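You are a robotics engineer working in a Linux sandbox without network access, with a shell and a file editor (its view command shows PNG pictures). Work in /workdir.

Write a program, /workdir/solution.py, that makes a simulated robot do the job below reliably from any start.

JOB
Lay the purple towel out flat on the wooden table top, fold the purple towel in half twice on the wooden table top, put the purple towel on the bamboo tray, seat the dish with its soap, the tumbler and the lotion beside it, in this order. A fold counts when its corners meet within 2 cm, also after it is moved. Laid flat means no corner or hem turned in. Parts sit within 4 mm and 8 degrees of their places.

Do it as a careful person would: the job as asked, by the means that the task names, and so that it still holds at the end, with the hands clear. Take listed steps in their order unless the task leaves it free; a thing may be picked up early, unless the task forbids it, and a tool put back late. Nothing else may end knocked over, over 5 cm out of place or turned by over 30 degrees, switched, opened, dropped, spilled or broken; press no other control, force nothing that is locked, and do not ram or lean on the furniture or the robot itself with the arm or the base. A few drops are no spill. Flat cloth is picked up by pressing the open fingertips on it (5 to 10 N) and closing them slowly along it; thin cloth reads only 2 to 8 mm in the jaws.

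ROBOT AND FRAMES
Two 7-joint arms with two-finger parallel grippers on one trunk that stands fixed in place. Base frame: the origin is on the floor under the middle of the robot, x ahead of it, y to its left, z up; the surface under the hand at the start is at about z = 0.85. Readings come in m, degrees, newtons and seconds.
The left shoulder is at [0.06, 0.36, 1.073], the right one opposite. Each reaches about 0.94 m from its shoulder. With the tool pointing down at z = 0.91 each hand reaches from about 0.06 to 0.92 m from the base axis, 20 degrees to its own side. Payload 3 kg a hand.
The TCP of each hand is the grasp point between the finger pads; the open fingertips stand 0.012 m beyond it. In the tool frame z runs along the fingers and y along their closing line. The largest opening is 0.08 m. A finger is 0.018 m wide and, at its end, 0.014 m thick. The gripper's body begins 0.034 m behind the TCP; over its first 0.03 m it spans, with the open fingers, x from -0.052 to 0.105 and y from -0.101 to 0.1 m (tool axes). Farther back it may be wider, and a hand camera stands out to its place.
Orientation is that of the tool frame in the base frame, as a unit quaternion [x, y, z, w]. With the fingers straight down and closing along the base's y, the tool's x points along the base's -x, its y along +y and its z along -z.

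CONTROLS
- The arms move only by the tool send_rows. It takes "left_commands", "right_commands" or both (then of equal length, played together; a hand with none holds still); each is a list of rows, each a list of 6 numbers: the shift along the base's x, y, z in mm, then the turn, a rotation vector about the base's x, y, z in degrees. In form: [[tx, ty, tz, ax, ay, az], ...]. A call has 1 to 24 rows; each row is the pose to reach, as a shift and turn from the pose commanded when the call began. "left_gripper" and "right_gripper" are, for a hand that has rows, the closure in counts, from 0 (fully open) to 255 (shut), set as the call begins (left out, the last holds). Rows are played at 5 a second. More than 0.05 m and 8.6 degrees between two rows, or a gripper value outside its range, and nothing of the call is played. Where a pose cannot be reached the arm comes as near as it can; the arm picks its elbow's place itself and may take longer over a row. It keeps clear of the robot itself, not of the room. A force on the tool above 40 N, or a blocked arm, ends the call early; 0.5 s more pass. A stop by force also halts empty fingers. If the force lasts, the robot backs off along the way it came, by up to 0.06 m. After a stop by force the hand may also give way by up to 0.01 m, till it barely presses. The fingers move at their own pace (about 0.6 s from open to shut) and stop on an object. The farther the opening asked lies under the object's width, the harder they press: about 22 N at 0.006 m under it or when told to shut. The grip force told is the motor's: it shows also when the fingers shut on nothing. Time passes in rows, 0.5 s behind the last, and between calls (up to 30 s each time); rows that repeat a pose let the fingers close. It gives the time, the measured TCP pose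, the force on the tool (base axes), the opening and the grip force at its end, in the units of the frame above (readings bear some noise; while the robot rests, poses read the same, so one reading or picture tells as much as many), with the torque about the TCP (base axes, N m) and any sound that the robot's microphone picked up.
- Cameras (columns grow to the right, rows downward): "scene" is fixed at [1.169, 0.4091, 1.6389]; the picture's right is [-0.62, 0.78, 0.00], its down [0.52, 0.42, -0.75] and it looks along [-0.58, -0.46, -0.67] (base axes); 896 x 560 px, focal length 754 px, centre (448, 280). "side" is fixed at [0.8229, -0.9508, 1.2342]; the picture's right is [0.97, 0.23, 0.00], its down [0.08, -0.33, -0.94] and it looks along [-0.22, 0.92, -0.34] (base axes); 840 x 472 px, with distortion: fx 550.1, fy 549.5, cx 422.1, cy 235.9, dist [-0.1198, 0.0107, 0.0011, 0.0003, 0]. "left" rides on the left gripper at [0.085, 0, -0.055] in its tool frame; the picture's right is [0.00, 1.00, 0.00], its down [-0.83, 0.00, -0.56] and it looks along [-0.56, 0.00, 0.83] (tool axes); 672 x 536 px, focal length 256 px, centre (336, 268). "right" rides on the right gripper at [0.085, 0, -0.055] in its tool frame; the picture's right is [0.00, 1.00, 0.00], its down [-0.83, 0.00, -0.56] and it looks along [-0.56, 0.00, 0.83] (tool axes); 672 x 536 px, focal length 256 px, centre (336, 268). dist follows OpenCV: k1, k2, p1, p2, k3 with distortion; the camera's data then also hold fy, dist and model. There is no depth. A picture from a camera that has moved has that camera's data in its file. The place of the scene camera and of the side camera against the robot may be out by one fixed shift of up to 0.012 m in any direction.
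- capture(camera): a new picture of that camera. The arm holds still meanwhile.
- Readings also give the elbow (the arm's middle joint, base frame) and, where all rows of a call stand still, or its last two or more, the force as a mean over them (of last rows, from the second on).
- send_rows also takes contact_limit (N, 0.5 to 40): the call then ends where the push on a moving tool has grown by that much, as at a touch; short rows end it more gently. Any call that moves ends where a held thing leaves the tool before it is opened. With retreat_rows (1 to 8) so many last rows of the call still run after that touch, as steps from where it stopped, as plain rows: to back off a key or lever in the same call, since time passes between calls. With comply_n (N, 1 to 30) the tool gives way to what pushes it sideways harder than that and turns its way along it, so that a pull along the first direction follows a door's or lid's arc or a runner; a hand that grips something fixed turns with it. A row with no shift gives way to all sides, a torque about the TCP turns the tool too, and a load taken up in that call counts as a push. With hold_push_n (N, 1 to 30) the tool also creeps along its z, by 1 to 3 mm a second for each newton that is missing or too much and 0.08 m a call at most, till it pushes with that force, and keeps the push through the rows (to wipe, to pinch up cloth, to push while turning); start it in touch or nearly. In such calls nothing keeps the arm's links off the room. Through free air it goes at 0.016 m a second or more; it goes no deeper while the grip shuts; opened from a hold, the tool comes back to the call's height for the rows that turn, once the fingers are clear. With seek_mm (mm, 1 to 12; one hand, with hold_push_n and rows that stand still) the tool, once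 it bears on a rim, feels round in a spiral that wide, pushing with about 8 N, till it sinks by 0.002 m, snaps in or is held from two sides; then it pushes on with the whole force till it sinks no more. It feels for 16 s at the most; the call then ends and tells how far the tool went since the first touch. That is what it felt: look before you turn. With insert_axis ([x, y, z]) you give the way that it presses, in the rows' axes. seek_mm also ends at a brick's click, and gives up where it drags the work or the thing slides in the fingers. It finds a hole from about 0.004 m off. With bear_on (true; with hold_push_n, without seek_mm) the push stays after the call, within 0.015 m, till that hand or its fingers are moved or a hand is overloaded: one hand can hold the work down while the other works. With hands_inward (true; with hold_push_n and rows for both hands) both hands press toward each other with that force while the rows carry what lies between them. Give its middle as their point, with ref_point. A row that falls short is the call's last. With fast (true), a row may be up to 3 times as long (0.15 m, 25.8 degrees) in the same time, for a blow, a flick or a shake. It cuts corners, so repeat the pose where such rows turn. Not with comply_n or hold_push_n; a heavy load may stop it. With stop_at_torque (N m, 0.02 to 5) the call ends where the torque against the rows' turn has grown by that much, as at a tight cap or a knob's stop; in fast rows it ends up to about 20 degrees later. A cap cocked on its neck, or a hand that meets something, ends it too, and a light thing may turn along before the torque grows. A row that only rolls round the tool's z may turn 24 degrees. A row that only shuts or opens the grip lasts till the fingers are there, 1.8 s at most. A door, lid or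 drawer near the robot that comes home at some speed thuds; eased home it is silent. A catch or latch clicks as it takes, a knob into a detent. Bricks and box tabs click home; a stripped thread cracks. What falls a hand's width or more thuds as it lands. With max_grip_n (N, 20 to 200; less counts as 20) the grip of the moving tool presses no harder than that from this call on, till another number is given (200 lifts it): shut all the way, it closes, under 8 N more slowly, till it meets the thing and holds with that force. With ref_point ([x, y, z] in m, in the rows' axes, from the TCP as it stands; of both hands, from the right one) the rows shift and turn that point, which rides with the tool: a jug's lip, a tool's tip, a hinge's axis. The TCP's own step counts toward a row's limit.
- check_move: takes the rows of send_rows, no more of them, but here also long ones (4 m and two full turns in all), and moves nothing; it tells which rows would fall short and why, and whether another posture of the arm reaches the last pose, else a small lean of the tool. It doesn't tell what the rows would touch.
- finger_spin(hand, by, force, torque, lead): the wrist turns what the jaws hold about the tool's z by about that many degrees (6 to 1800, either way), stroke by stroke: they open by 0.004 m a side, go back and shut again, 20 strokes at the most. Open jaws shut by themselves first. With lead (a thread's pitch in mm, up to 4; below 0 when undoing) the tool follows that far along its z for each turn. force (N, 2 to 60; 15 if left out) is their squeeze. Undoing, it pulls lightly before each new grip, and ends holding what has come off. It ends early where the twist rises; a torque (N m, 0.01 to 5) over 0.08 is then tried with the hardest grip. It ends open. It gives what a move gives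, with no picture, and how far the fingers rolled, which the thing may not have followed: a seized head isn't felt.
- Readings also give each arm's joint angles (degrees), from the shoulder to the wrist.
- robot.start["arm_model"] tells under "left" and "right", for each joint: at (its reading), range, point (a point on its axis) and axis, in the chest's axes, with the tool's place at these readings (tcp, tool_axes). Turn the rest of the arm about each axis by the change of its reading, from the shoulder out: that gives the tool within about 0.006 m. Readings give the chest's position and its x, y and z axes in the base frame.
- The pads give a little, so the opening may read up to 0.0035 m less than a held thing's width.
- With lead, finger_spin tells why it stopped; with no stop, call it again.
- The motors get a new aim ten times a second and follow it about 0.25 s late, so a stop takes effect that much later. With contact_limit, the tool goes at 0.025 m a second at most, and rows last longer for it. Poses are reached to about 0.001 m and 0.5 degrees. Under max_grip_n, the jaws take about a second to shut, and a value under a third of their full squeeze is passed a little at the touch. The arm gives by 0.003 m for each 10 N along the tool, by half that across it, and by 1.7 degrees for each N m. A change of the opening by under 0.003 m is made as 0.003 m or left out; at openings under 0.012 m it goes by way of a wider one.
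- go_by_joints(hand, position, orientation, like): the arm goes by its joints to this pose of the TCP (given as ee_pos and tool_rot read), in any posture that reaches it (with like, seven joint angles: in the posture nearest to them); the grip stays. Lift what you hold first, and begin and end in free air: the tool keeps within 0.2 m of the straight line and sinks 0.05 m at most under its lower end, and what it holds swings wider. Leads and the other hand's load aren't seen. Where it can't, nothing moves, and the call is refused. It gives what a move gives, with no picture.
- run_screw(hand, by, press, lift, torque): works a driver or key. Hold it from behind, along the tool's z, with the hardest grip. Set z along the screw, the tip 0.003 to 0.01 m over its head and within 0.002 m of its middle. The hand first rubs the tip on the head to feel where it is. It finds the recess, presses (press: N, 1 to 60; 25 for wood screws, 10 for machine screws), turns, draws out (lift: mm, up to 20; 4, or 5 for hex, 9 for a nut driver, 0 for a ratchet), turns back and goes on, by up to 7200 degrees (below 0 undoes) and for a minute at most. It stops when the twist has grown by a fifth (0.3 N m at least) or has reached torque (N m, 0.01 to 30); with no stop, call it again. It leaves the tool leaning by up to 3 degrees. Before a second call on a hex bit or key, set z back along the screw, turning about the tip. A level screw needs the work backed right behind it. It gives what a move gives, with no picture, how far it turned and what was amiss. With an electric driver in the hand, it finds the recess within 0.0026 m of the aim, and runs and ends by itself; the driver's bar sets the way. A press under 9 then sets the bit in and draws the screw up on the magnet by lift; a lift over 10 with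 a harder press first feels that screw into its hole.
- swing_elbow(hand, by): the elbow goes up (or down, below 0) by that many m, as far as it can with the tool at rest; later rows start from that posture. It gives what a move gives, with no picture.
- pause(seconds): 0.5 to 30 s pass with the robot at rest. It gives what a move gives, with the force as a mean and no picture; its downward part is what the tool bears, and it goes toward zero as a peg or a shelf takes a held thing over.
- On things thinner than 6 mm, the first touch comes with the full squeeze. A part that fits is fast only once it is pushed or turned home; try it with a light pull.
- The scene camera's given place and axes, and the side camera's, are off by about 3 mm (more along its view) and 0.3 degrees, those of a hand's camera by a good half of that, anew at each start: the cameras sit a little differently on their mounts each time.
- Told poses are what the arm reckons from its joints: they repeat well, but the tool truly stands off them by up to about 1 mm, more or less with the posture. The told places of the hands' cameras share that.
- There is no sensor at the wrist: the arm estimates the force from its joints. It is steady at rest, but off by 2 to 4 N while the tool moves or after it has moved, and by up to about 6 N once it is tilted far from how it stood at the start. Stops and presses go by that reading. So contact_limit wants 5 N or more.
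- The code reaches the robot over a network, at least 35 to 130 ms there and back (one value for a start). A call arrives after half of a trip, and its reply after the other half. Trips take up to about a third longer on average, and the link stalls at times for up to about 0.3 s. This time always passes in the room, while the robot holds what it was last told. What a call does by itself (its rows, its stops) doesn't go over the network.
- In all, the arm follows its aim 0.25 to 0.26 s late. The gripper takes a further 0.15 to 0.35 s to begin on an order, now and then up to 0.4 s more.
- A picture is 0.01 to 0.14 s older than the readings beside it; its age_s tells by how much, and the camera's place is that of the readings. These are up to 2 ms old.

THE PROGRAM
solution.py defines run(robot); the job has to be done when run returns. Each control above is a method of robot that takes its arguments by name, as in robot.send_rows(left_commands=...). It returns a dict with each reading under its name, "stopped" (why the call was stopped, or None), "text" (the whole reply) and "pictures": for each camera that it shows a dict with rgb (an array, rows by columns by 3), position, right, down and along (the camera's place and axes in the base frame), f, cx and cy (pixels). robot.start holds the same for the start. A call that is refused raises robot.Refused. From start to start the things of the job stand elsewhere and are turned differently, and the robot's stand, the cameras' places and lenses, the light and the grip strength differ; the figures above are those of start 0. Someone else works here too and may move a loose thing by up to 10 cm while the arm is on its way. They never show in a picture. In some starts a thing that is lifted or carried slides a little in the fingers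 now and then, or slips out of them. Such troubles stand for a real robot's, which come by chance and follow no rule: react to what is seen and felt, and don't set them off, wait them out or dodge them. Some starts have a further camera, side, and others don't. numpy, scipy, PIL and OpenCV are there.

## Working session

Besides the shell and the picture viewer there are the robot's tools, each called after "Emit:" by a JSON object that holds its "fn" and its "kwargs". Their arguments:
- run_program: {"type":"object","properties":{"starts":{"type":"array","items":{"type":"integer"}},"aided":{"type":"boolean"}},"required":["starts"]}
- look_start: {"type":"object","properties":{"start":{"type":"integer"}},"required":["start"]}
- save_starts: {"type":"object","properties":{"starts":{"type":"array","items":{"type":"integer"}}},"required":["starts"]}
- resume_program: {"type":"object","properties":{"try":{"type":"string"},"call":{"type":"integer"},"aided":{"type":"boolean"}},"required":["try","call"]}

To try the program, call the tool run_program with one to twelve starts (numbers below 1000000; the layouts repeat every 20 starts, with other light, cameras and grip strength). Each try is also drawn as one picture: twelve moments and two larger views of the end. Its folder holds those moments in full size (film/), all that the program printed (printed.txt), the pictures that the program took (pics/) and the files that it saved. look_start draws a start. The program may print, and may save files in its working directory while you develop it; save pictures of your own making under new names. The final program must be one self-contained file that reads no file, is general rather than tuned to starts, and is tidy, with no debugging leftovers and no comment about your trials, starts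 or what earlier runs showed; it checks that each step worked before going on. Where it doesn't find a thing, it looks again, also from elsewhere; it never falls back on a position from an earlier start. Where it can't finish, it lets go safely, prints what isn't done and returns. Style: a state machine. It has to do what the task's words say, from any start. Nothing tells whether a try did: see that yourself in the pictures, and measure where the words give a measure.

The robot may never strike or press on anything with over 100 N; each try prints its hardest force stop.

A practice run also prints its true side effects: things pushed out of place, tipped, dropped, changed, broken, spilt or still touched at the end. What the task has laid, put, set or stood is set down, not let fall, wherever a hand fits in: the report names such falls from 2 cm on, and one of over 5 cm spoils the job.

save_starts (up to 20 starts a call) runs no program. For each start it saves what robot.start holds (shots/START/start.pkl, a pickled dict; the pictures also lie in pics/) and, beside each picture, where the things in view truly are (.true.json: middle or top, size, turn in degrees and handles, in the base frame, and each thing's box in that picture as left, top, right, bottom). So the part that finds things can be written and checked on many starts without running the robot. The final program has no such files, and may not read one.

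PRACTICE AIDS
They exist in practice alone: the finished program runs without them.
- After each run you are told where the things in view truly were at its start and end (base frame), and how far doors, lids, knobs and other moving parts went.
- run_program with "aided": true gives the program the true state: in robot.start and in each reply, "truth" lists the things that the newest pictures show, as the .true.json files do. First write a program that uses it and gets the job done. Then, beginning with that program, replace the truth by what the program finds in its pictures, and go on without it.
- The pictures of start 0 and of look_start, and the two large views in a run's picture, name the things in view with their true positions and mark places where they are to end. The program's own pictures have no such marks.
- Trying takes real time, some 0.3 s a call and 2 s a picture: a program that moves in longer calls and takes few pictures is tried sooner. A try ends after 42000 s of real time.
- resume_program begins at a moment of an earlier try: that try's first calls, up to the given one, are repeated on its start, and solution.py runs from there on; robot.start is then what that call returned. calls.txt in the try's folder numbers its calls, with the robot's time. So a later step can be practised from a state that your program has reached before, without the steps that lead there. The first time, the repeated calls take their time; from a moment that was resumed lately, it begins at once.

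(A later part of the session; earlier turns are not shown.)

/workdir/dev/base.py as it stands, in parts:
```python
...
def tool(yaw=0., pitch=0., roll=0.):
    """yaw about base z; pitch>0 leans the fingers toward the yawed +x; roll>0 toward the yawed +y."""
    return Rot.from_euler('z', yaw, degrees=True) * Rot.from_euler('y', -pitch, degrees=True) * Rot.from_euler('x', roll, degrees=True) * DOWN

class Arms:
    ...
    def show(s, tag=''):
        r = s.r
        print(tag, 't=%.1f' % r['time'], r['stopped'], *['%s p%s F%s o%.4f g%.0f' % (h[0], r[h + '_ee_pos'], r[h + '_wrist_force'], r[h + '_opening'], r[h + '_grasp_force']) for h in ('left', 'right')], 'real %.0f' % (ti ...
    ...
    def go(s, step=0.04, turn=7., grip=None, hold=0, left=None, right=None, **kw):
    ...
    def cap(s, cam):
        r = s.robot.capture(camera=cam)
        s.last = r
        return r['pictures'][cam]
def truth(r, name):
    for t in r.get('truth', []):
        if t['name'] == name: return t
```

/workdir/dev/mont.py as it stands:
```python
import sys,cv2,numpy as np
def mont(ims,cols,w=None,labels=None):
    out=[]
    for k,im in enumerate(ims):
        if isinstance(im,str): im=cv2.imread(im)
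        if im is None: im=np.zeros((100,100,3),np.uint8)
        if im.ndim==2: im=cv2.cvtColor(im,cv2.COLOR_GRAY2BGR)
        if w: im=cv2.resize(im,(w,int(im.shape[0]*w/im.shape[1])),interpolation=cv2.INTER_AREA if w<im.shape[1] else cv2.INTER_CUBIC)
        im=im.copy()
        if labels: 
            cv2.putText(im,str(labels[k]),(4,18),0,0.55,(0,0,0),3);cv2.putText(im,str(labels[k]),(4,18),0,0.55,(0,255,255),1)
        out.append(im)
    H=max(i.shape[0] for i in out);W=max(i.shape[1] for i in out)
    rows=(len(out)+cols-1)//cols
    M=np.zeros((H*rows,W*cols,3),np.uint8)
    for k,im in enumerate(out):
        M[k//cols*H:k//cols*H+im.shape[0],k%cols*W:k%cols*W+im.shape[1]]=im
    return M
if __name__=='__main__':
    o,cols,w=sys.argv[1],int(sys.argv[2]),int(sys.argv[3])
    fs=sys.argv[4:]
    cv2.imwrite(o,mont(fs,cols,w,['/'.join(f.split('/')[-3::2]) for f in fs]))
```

View /tmp/m1.png

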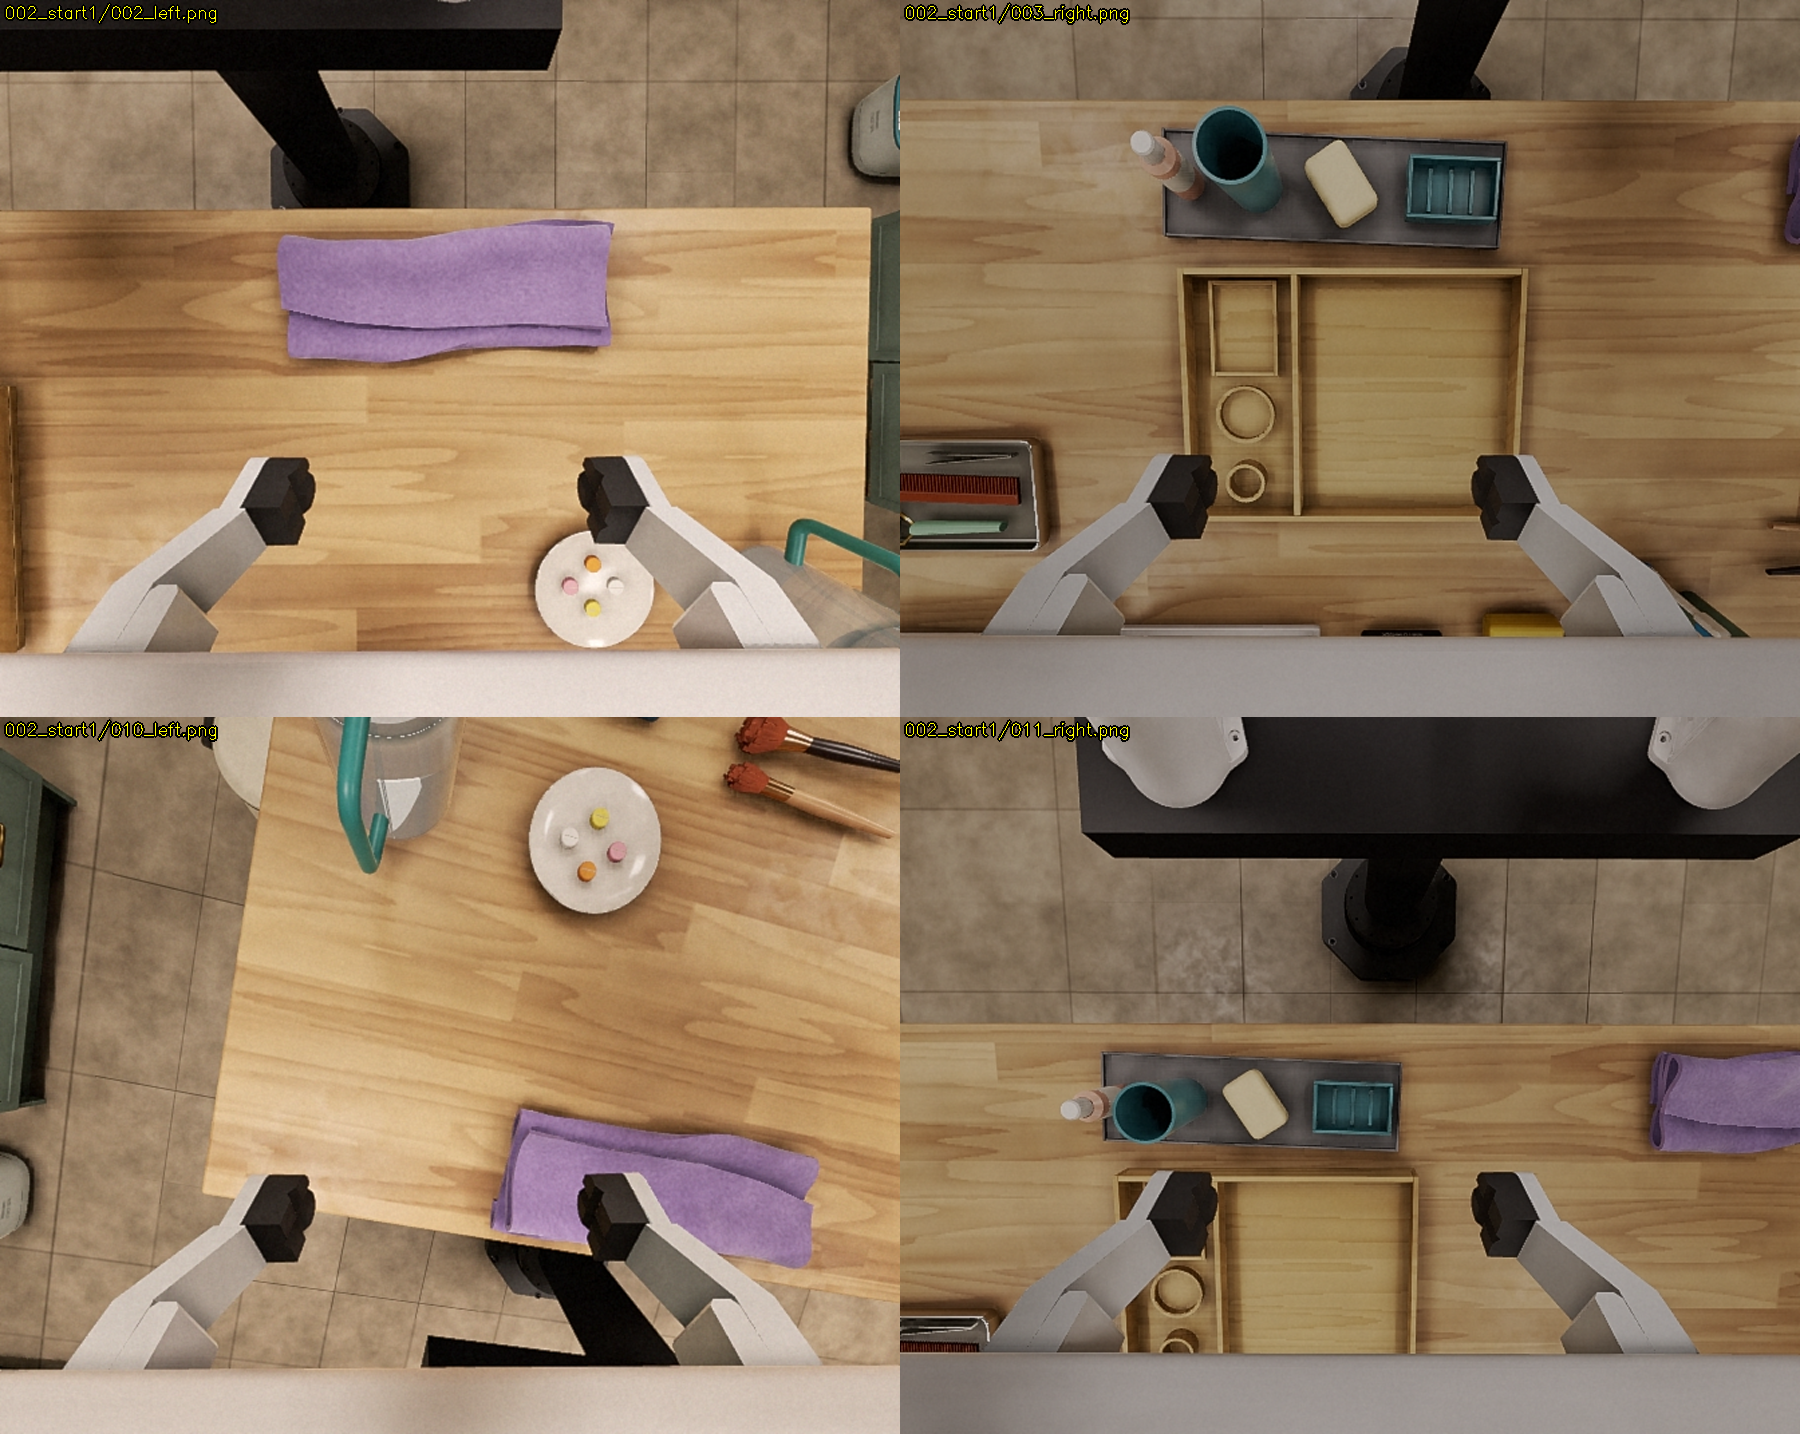

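```bash
cd /workdir; cat > dev/kin.py <<'E'
import numpy as np
from scipy.spatial.transform import Rotation as Rot
class Kin:
    def __init__(s, start, h):
        m = start['arm_model'][h]
        s.q0 = np.radians(m['at']); s.lim = np.radians(m['range']); s.pt = np.array(m['point']) + start['chest position']
        s.ax = np.array(m['axis']); s.ax /= np.linalg.norm(s.ax, axis=1)[:, None]
        s.tcp = np.array(m['tcp']) + start['chest position']; s.R0 = Rot.from_quat(start[h + '_tool_rot']).as_matrix()
    def fk(s, q):
        R = np.eye(3); t = np.zeros(3); P = []; A = []
        for i in range(7):
            P.append(R @ s.pt[i] + t); A.append(R @ s.ax[i])
            Q = Rot.from_rotvec(s.ax[i] * (q[i] - s.q0[i])).as_matrix()
            t = R @ (s.pt[i] - Q @ s.pt[i]) + t; R = R @ Q
        return R @ s.tcp + t, R @ s.R0, np.array(P), np.array(A)
    def ik(s, p, R, q=None):
        q = s.q0.copy() if q is None else q.copy()
        for _ in range(150):
            x, M, P, A = s.fk(q)
            e = np.r_[p - x, 0.3 * (R * Rot.from_matrix(M).inv()).as_rotvec()]
            if np.linalg.norm(e) < 2e-4: break
            J = np.r_[np.cross(A, x - P).T, 0.3 * A.T]
            d = J.T @ np.linalg.solve(J @ J.T + 1e-3 * np.eye(6), e)
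            q = np.clip(q + d * min(1, 0.2 / np.abs(d).max()), s.lim[:, 0], s.lim[:, 1])
        return np.degrees(q), np.linalg.norm(e)
E
cat > /tmp/t.py <<'E'
import sys,pickle; sys.path.insert(0,'dev')
from base import *; from kin import *
s=pickle.load(open('shots/1/start.pkl','rb'))
np.set_printoptions(precision=3,suppress=True,linewidth=200)
K=Kin(s,'right')
print(K.fk(np.radians([7.7, 50.0, 6.2, 34.2, 1.8, 124.1, 13.6]))[:3])
print(K.ik(np.array([.715,-.22,1.103]),tool(0,-33)))
for z in (0.87,0.95,1.05,1.15):
  for pitch in (-33,-15,0,15,30,45):
    xs=[x for x in np.arange(0.6,1.1,0.01) if K.ik(np.array([x,-.36,z]),tool(0,pitch))[1]<1e-3]
    x=max(xs); print(z,pitch,round(x,2),K.ik(np.array([x,-.36,z]),tool(0,pitch))[0])
E
python3 /tmp/t.py
cat > dev/p1.py <<'E'
def run(robot):
    A = Arms(robot); A.show()
    t = truth(robot.start, 'purple towel'); c = np.array(t['centre']); b = np.array(truth(robot.start, 'bamboo guest tray')['centre'])
    A.go(left=(c + [0.0, -0.13, 0.06], tool(80, 15)), right=(b + [0.0, -0.1, 0.1], tool(0, -10))); A.show()
    A.cap('left'); A.cap('right')
    A.go(left=(c + [0.0, 0, 0.15], tool(0, 0)), right=(b + [-0.15, -0.05, 0.14], tool(0, -10))); A.show()
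    A.go(left=(c + [0.0, 0.13, 0.06], tool(-90, 15))); A.show()
    A.cap('left'); A.cap('right'); A.show()
    print(A.r['text'])
E
cat dev/base.py dev/p1.py > solution.py
```

```text
(array([ 0.694, -0.225,  1.112]), array([[-0.876, -0.   , -0.482],
       [-0.   ,  1.   ,  0.   ],
       [ 0.482,  0.   , -0.876]]), array([[ 0.06 , -0.36 ,  1.073],
       [ 0.06 , -0.36 ,  1.073],
       [ 0.3  , -0.328,  1.276],
       [ 0.351, -0.312,  1.213],
       [ 0.718, -0.246,  1.335],
       [ 0.718, -0.246,  1.335],
       [ 0.742, -0.225,  1.2  ]]))
(array([  7.204,  58.793,  10.753,  21.162,  -1.08 , 130.153,  15.125]), np.float64(0.02577060635089952))
0.87 -33 0.74 [ -0.168  71.99    0.49   30.235  -0.355 110.751   0.178]
0.87 -15 0.81 [-0.284 71.122  0.836 31.66  -0.701 92.196  0.229]
0.87 0 0.86 [-0.557 66.005  1.248 43.325 -1.137 70.658  0.391]
0.87 15 0.91 [-0.804 68.358  1.789 43.426 -1.876 53.216  0.618]
0.87 30 0.95 [-1.107 72.799  2.496 41.483 -3.107 35.742  1.075]
0.87 45 0.97 [-1.657 75.742  3.197 43.741 -5.631 15.591  2.682]
0.95 -33 0.73 [ -0.196  61.1     0.457  38.39   -0.276 113.493   0.192]
0.95 -15 0.8 [-0.32  60.837  0.777 38.7   -0.575 95.447  0.242]
0.95 0 0.86 [-0.442 63.349  1.157 36.46  -0.981 80.172  0.308]
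0.95 15 0.91 [-0.71  62.934  1.656 41.576 -1.572 60.483  0.499]
0.95 30 0.95 [-1.069 64.493  2.284 44.893 -2.574 40.636  0.913]
0.95 45 0.98 [-1.455 69.858  3.081 42.631 -4.438 22.566  1.839]
1.05 -33 0.71 [ -0.162  54.104   0.375  36.254  -0.183 122.624   0.178]
1.05 -15 0.78 [ -0.269  53.954   0.663  36.354  -0.432 104.672   0.21 ]
1.05 0 0.84 [-0.413 54.389  1.013 37.917 -0.756 87.678  0.272]
1.05 15 0.9 [-0.524 59.21   1.466 33.669 -1.269 72.106  0.346]
1.05 30 0.95 [-0.652 64.488  2.034 30.269 -1.99  55.238  0.474]
1.05 45 0.98 [-1.214 62.873  2.793 40.694 -3.321 31.467  1.182]
1.15 -33 0.67 [ -0.114  43.152   0.207  40.503  -0.038 129.324   0.148]
1.15 -15 0.74 [ -0.222  43.213   0.46   40.219  -0.221 111.551   0.174]
1.15 0 0.81 [ -0.241  52.147   0.759  26.768  -0.541 100.981   0.185]
1.15 15 0.87 [-0.474 50.543  1.249 34.268 -0.96  80.171  0.287]
1.15 30 0.92 [-0.812 49.453  1.793 42.507 -1.519 58.04   0.493]
1.15 45 0.97 [-0.644 62.449  2.219 26.768 -2.225 45.764  0.494]
```

Emit:
{"fn": "run_program", "kwargs": {"starts": [15], "aided": true}}

```text
start 15: the program ran to its end; ended at 9 s after 7 calls; force stops 0; side effects: none; picture: runs/003_start15/film.png
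truly, at the start (base frame, m): purple towel middle [0.568, 0.354, 0.862], its own corners [[0.584, 0.212, 0.853], [0.591, 0.209, 0.871], [0.604, 0.492, 0.878], [0.53, 0.499, 0.853]], 31% lying open; wooden table top top [0.835, -0.15, 0.85], turned -90.0 degrees; bamboo tray top [0.715, -0.166, 0.856], turned -90.0 degrees; ribbed soap dish middle [0.516, -0.114, 0.864], turned -1.0 degrees; guest soap middle [0.514, -0.218, 0.867], turned -56.0 degrees; teal tumbler middle [0.513, -0.3, 0.894], turned -91.0 degrees; guest lotion bottle middle [0.513, -0.366, 0.894], turned -91.0 degrees; guest goods tray middle [0.514, -0.226, 0.854], turned -91.0 degrees; bamboo guest tray middle [0.715, -0.22, 0.863], turned -90.0 degrees; worn brush head middle [0.948, 0.15, 1.043], turned -90.0 degrees
truly, at the end (base frame, m): purple towel middle [0.568, 0.354, 0.862], its own corners [[0.584, 0.212, 0.853], [0.591, 0.209, 0.871], [0.604, 0.492, 0.878], [0.53, 0.499, 0.853]], 31% lying open; wooden table top top [0.835, -0.15, 0.85], turned -90.0 degrees; bamboo tray top [0.715, -0.166, 0.856], turned -90.0 degrees; ribbed soap dish middle [0.516, -0.114, 0.864], turned -1.0 degrees; guest soap middle [0.514, -0.218, 0.867], turned -56.0 degrees; teal tumbler middle [0.513, -0.3, 0.894], turned -91.0 degrees; guest lotion bottle middle [0.513, -0.366, 0.894], turned -91.0 degrees; guest goods tray middle [0.514, -0.226, 0.854], turned -91.0 degrees; bamboo guest tray middle [0.715, -0.22, 0.863], turned -90.0 degrees; tablet dish middle [0.78, 0.485, 0.857], turned 90.0 degrees; water jug middle [0.767, 0.65, 0.915], turned -180.0 degrees; foundation brush middle [0.86, 0.307, 0.857], turned 87.0 degrees; powder brush middle [0.9, 0.307, 0.86], turned 94.0 degrees; pill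 crusher middle [0.975, 0.49, 0.875], turned -90.0 degrees; tweezers leg middle [0.777, -0.613, 0.858], turned to -0.0 degrees (shut 6.0, open 0.0); tweezers middle [0.783, -0.615, 0.858], turned -88.0 degrees
truly, parts that move: nail lamp start button slides from 0 (shut) to 3 (open) mm: -0 at the start, -0 to -0 on the way, -0 at the end; tweezers leg turns from 6 (shut) to 0 (open) degrees: -0 at the start, -0 to -0 on the way, -0 at the end; toothbrush button slides from 0 (shut) to 3 (open) mm: -0 at the start, -0 to -0 on the way, -0 at the end
 t=0.0 None l p[0.5169, 0.1953, 1.1559] F[0.0, 0.0, 0.0] o0.0799 g0 r p[0.4948, -0.2431, 1.1348] F[0.0, 0.0, -0.1] o0.0799 g0 real 8484
 t=3.0 None l p[0.568, 0.2234, 0.9215] F[-0.2, 1.1, 0.9] o0.0799 g0 r p[0.7146, -0.3199, 0.9635] F[-0.3, 0.5, 0.6] o0.0799 g0 real 8497
 t=6.1 None l p[0.5679, 0.3538, 1.0119] F[-0.5, -2.4, -0.6] o0.0799 g0 r p[0.565, -0.2704, 1.0023] F[1.0, -0.3, 1.6] o0.0799 g0 real 8512
 t=9.2 None l p[0.5679, 0.4838, 0.9216] F[-1.4, 0.4, 1.4] o0.0799 g0 r p[0.565, -0.2707, 1.0026] F[0.9, -0.2, 0.8] o0.0799 g0 real 8526
 t=9.2 None l p[0.5679, 0.4838, 0.9216] F[-1.4, 0.4, 1.4] o0.0799 g0 r p[0.565, -0.2707, 1.0026] F[0.9, -0.2, 0.8] o0.0799 g0 real 8529
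time: 9.2
left_ee_pos: [0.5679, 0.4838, 0.9216]
left_tool_rot: [0.702, 0.7, -0.092, 0.094]
left_wrist_force: [-1.4, 0.4, 1.4]
left_torque: [0.06, -0.2, 0.13]
left_opening: 0.0799
left_grasp_force: 0.0
left_joint angles: [-15.4, 10.4, -1.8, 128.6, 20.3, 47.2, -122.0]
left_elbow: [0.1927, 0.3992, 1.369]
right_ee_pos: [0.565, -0.2707, 1.0026]
right_tool_rot: [0.002, 0.996, 0.001, -0.087]
right_wrist_force: [0.9, -0.2, 0.8]
right_torque: [0.02, 0.07, -0.11]
right_opening: 0.0799
right_grasp_force: 0.0
right_joint angles: [3.3, 3.8, 6.3, 122.6, 1.5, 63.5, 9.1]
right_elbow: [0.162, -0.3451, 1.383]
left joints allow a turn about the tool's z of: [90.0, -240.0]
chest position: [0.0, -0.0004, 1.073]
chest axes: [[1.0, 0.0, 0.0], [0.0, 1.0, 0.0002], [0.0, -0.0002, 1.0]]
```

```bash
cd /workdir; python3 dev/mont.py /tmp/m1.png 2 1000 runs/003_start15/pics/{002_left,003_right,006_left,007_right}.png; ls runs/003_start15/pics/
```

```text
000_left.json
000_left.png
000_right.json
000_right.png
000_scene.json
000_scene.png
000_side.json
000_side.png
002_left.json
002_left.png
003_right.json
003_right.png
007_left.json
007_left.png
008_right.json
008_right.png[ WARN:0@0.050] global loadsave.cpp:275 findDecoder imread_('runs/003_start15/pics/006_left.png'): can't open/read file: check file path/integrity
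[ WARN:0@0.054] global loadsave.cpp:275 findDecoder imread_('runs/003_start15/pics/007_right.png'): can't open/read file: check file path/integrity
```

View /tmp/m1.png

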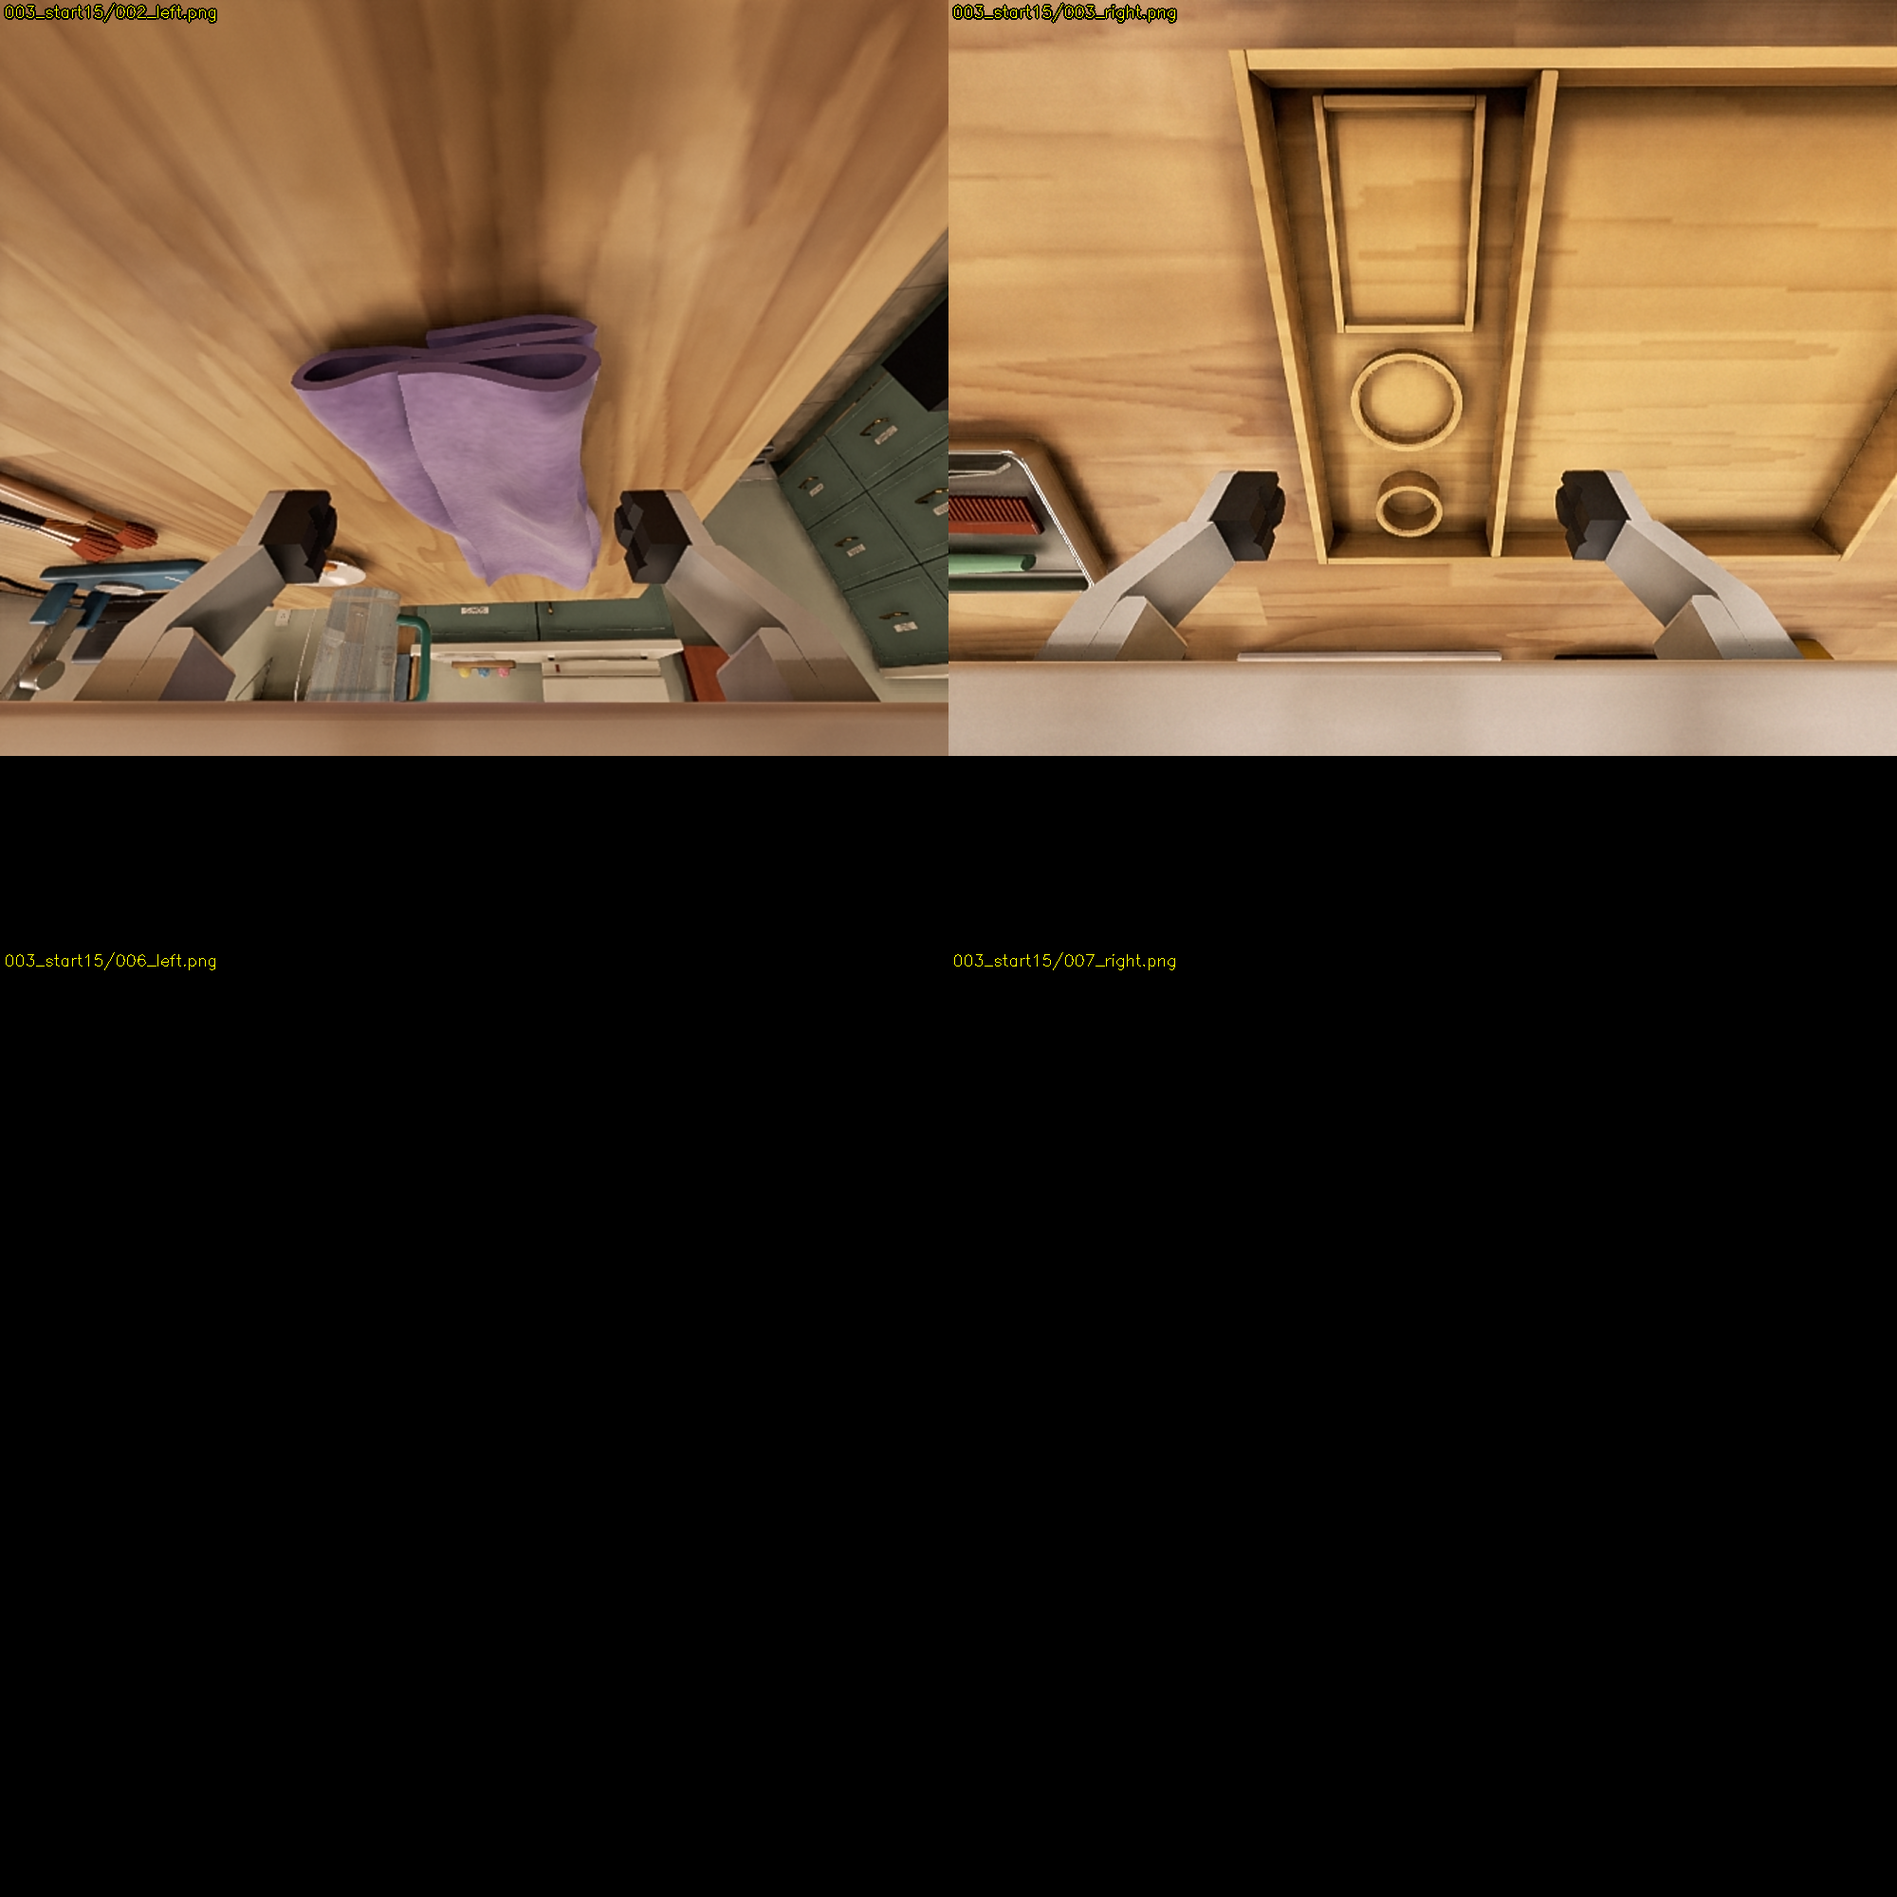

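```bash
cd /workdir; python3 dev/mont.py /tmp/m1.png 2 700 runs/003_start15/pics/{007_left,008_right}.png
```

```text
(no output)
```

View /tmp/m1.png

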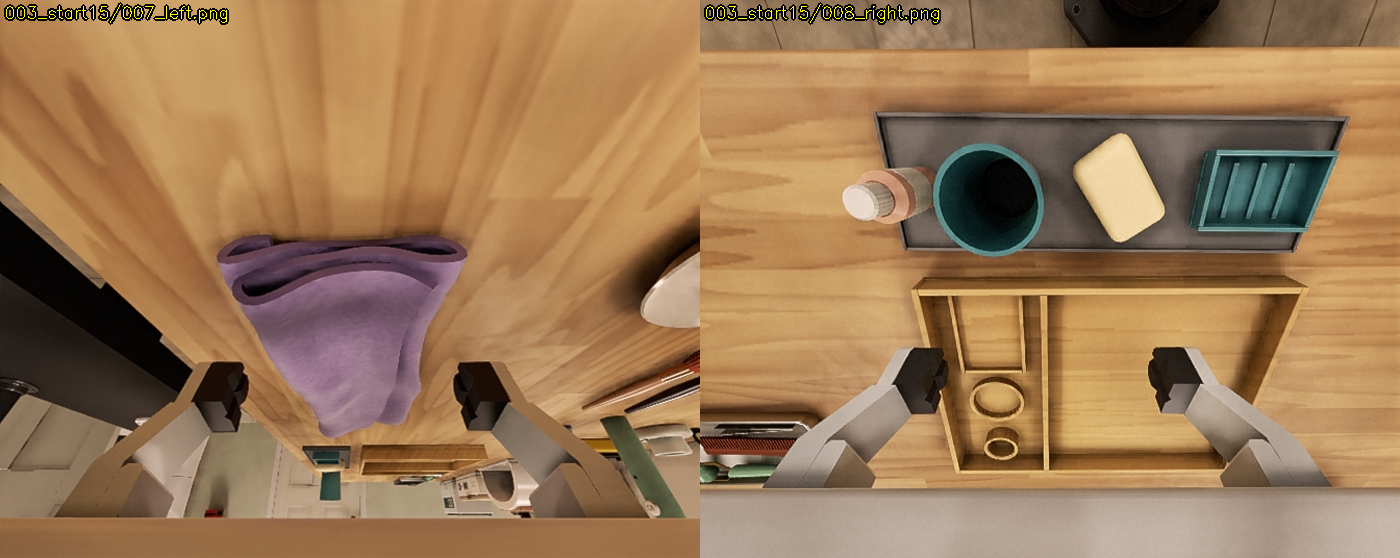

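```bash
cd /workdir; cat >> dev/base.py <<'E'
def cnt(o): return int(round(255 * (1 - o / 0.08)))
def tw(A, tag=''):
    t = truth(getattr(A, 'r'), 'purple towel')
    if t: print('  TOWEL', tag, t['own_corners'], 'open', t['lies_open'], 'top', t['top_z'], 'c', t['centre'], flush=True)
    return t
def obs(A, tag, *cams):
    for c in cams: A.cap(c)
    t = truth(A.last, 'purple towel')
    if t: print('  OBS', tag, t['own_corners'], 'open', t['lies_open'], 'top', t['top_z'], flush=True)
    return t
def V(*a): return np.array(a, float)
def unit(v): return v / np.linalg.norm(v)
E
cat > dev/p2.py <<'E'
def run(robot):
    A = Arms(robot)
    t = truth(robot.start, 'purple towel'); C = np.array(t['own_corners']); T = truth(robot.start, 'wooden table top')['top']
    var = {0.507: 0, 0.547: 1, 0.53: 2, 0.517: 3}[t['centre'][0]]
    print('variant', var)
    u = unit((C[2] - C[1]) * [1, 1, 0]); n = V(-u[1], u[0], 0); a = math.degrees(math.atan2(u[1], u[0])) - 90
    op = 0.03
    if var == 0: G = {'left': (C[2] - u * 0.035 + n * 0.018, 0), 'right': (C[1] + u * 0.035 + n * 0.012, 0)}
    if var == 1: G = {'left': (C[2] - u * 0.02 + n * 0.028, -90), 'right': (C[1] + u * 0.02 + n * 0.022, 90)}
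    if var == 2: G = {'left': ((C[1] + C[2]) / 2 + n * 0.008, 0)}
    if var == 3: G = {'left': ((C[1] + C[2]) / 2 + n * 0.018, -90)}
    g = lambda c: {h: c for h in G}
    A.go(grip=g(cnt(op)), **{h: (V(p[0], p[1], 0.97), tool(a + y)) for h, (p, y) in G.items()}); A.show('above')
    A.go(**{h: (V(p[0], p[1], 0.895), None) for h, (p, y) in G.items()}); A.show('near')
    for h in G:
        A.go(contact_limit=5, step=0.005, **{h: (A.p[h] - [0, 0, 0.035], None)}); A.show('touch')
        print(A.r['text'])
        A.go(hold_push_n=7, hold=3, **{h: (None, None)}); A.show('press')
        obs(A, 'pressed', h)
        A.go(hold_push_n=7, hold=7, grip={h: 255}, max_grip_n=40, **{h: (None, None)}); A.show('shut')
        obs(A, 'shut', h)
    A.go(step=0.01, **{h: (A.p[h] + [0, 0, 0.06], None) for h in G}); A.show('lift'); obs(A, 'lift', 'scene', *G)
    x0 = T[0] - 0.4 + 0.03; yc = T[1] + 0.36
    w = np.linalg.norm((A.p['left'] - A.p['right'])[:2]) / 2 if len(G) == 2 else 0
    Y = {'left': yc + w, 'right': yc - w}
    A.go(step=0.025, **{h: (A.p[h] + [0, 0, 0.26], None) for h in G}); A.show('high'); obs(A, 'high', 'scene', 'side')
    A.go(step=0.025, **{h: (V(x0 - 0.03, Y[h], 1.18), tool(G[h][1])) for h in G}); A.show('over'); obs(A, 'over', 'scene', 'side')
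    A.go(step=0.025, **{h: (V(x0 + 0.15, Y[h], 1.02), None) for h in G}); A.show('half'); obs(A, 'half', 'scene', 'side')
    A.go(step=0.025, **{h: (V(x0 + 0.31, Y[h], 0.872), None) for h in G}); A.show('down'); obs(A, 'down', 'scene', 'side', 'left')
    A.go(grip=g(cnt(0.04)), hold=1, **{h: (None, None) for h in G})
    A.go(**{h: (A.p[h] + [-0.05, 0, 0.2], None) for h in G}); A.show('up'); obs(A, 'end', 'scene', 'side', 'left')
E
cat dev/base.py dev/p2.py > solution.py
```

```text
(no output)
```

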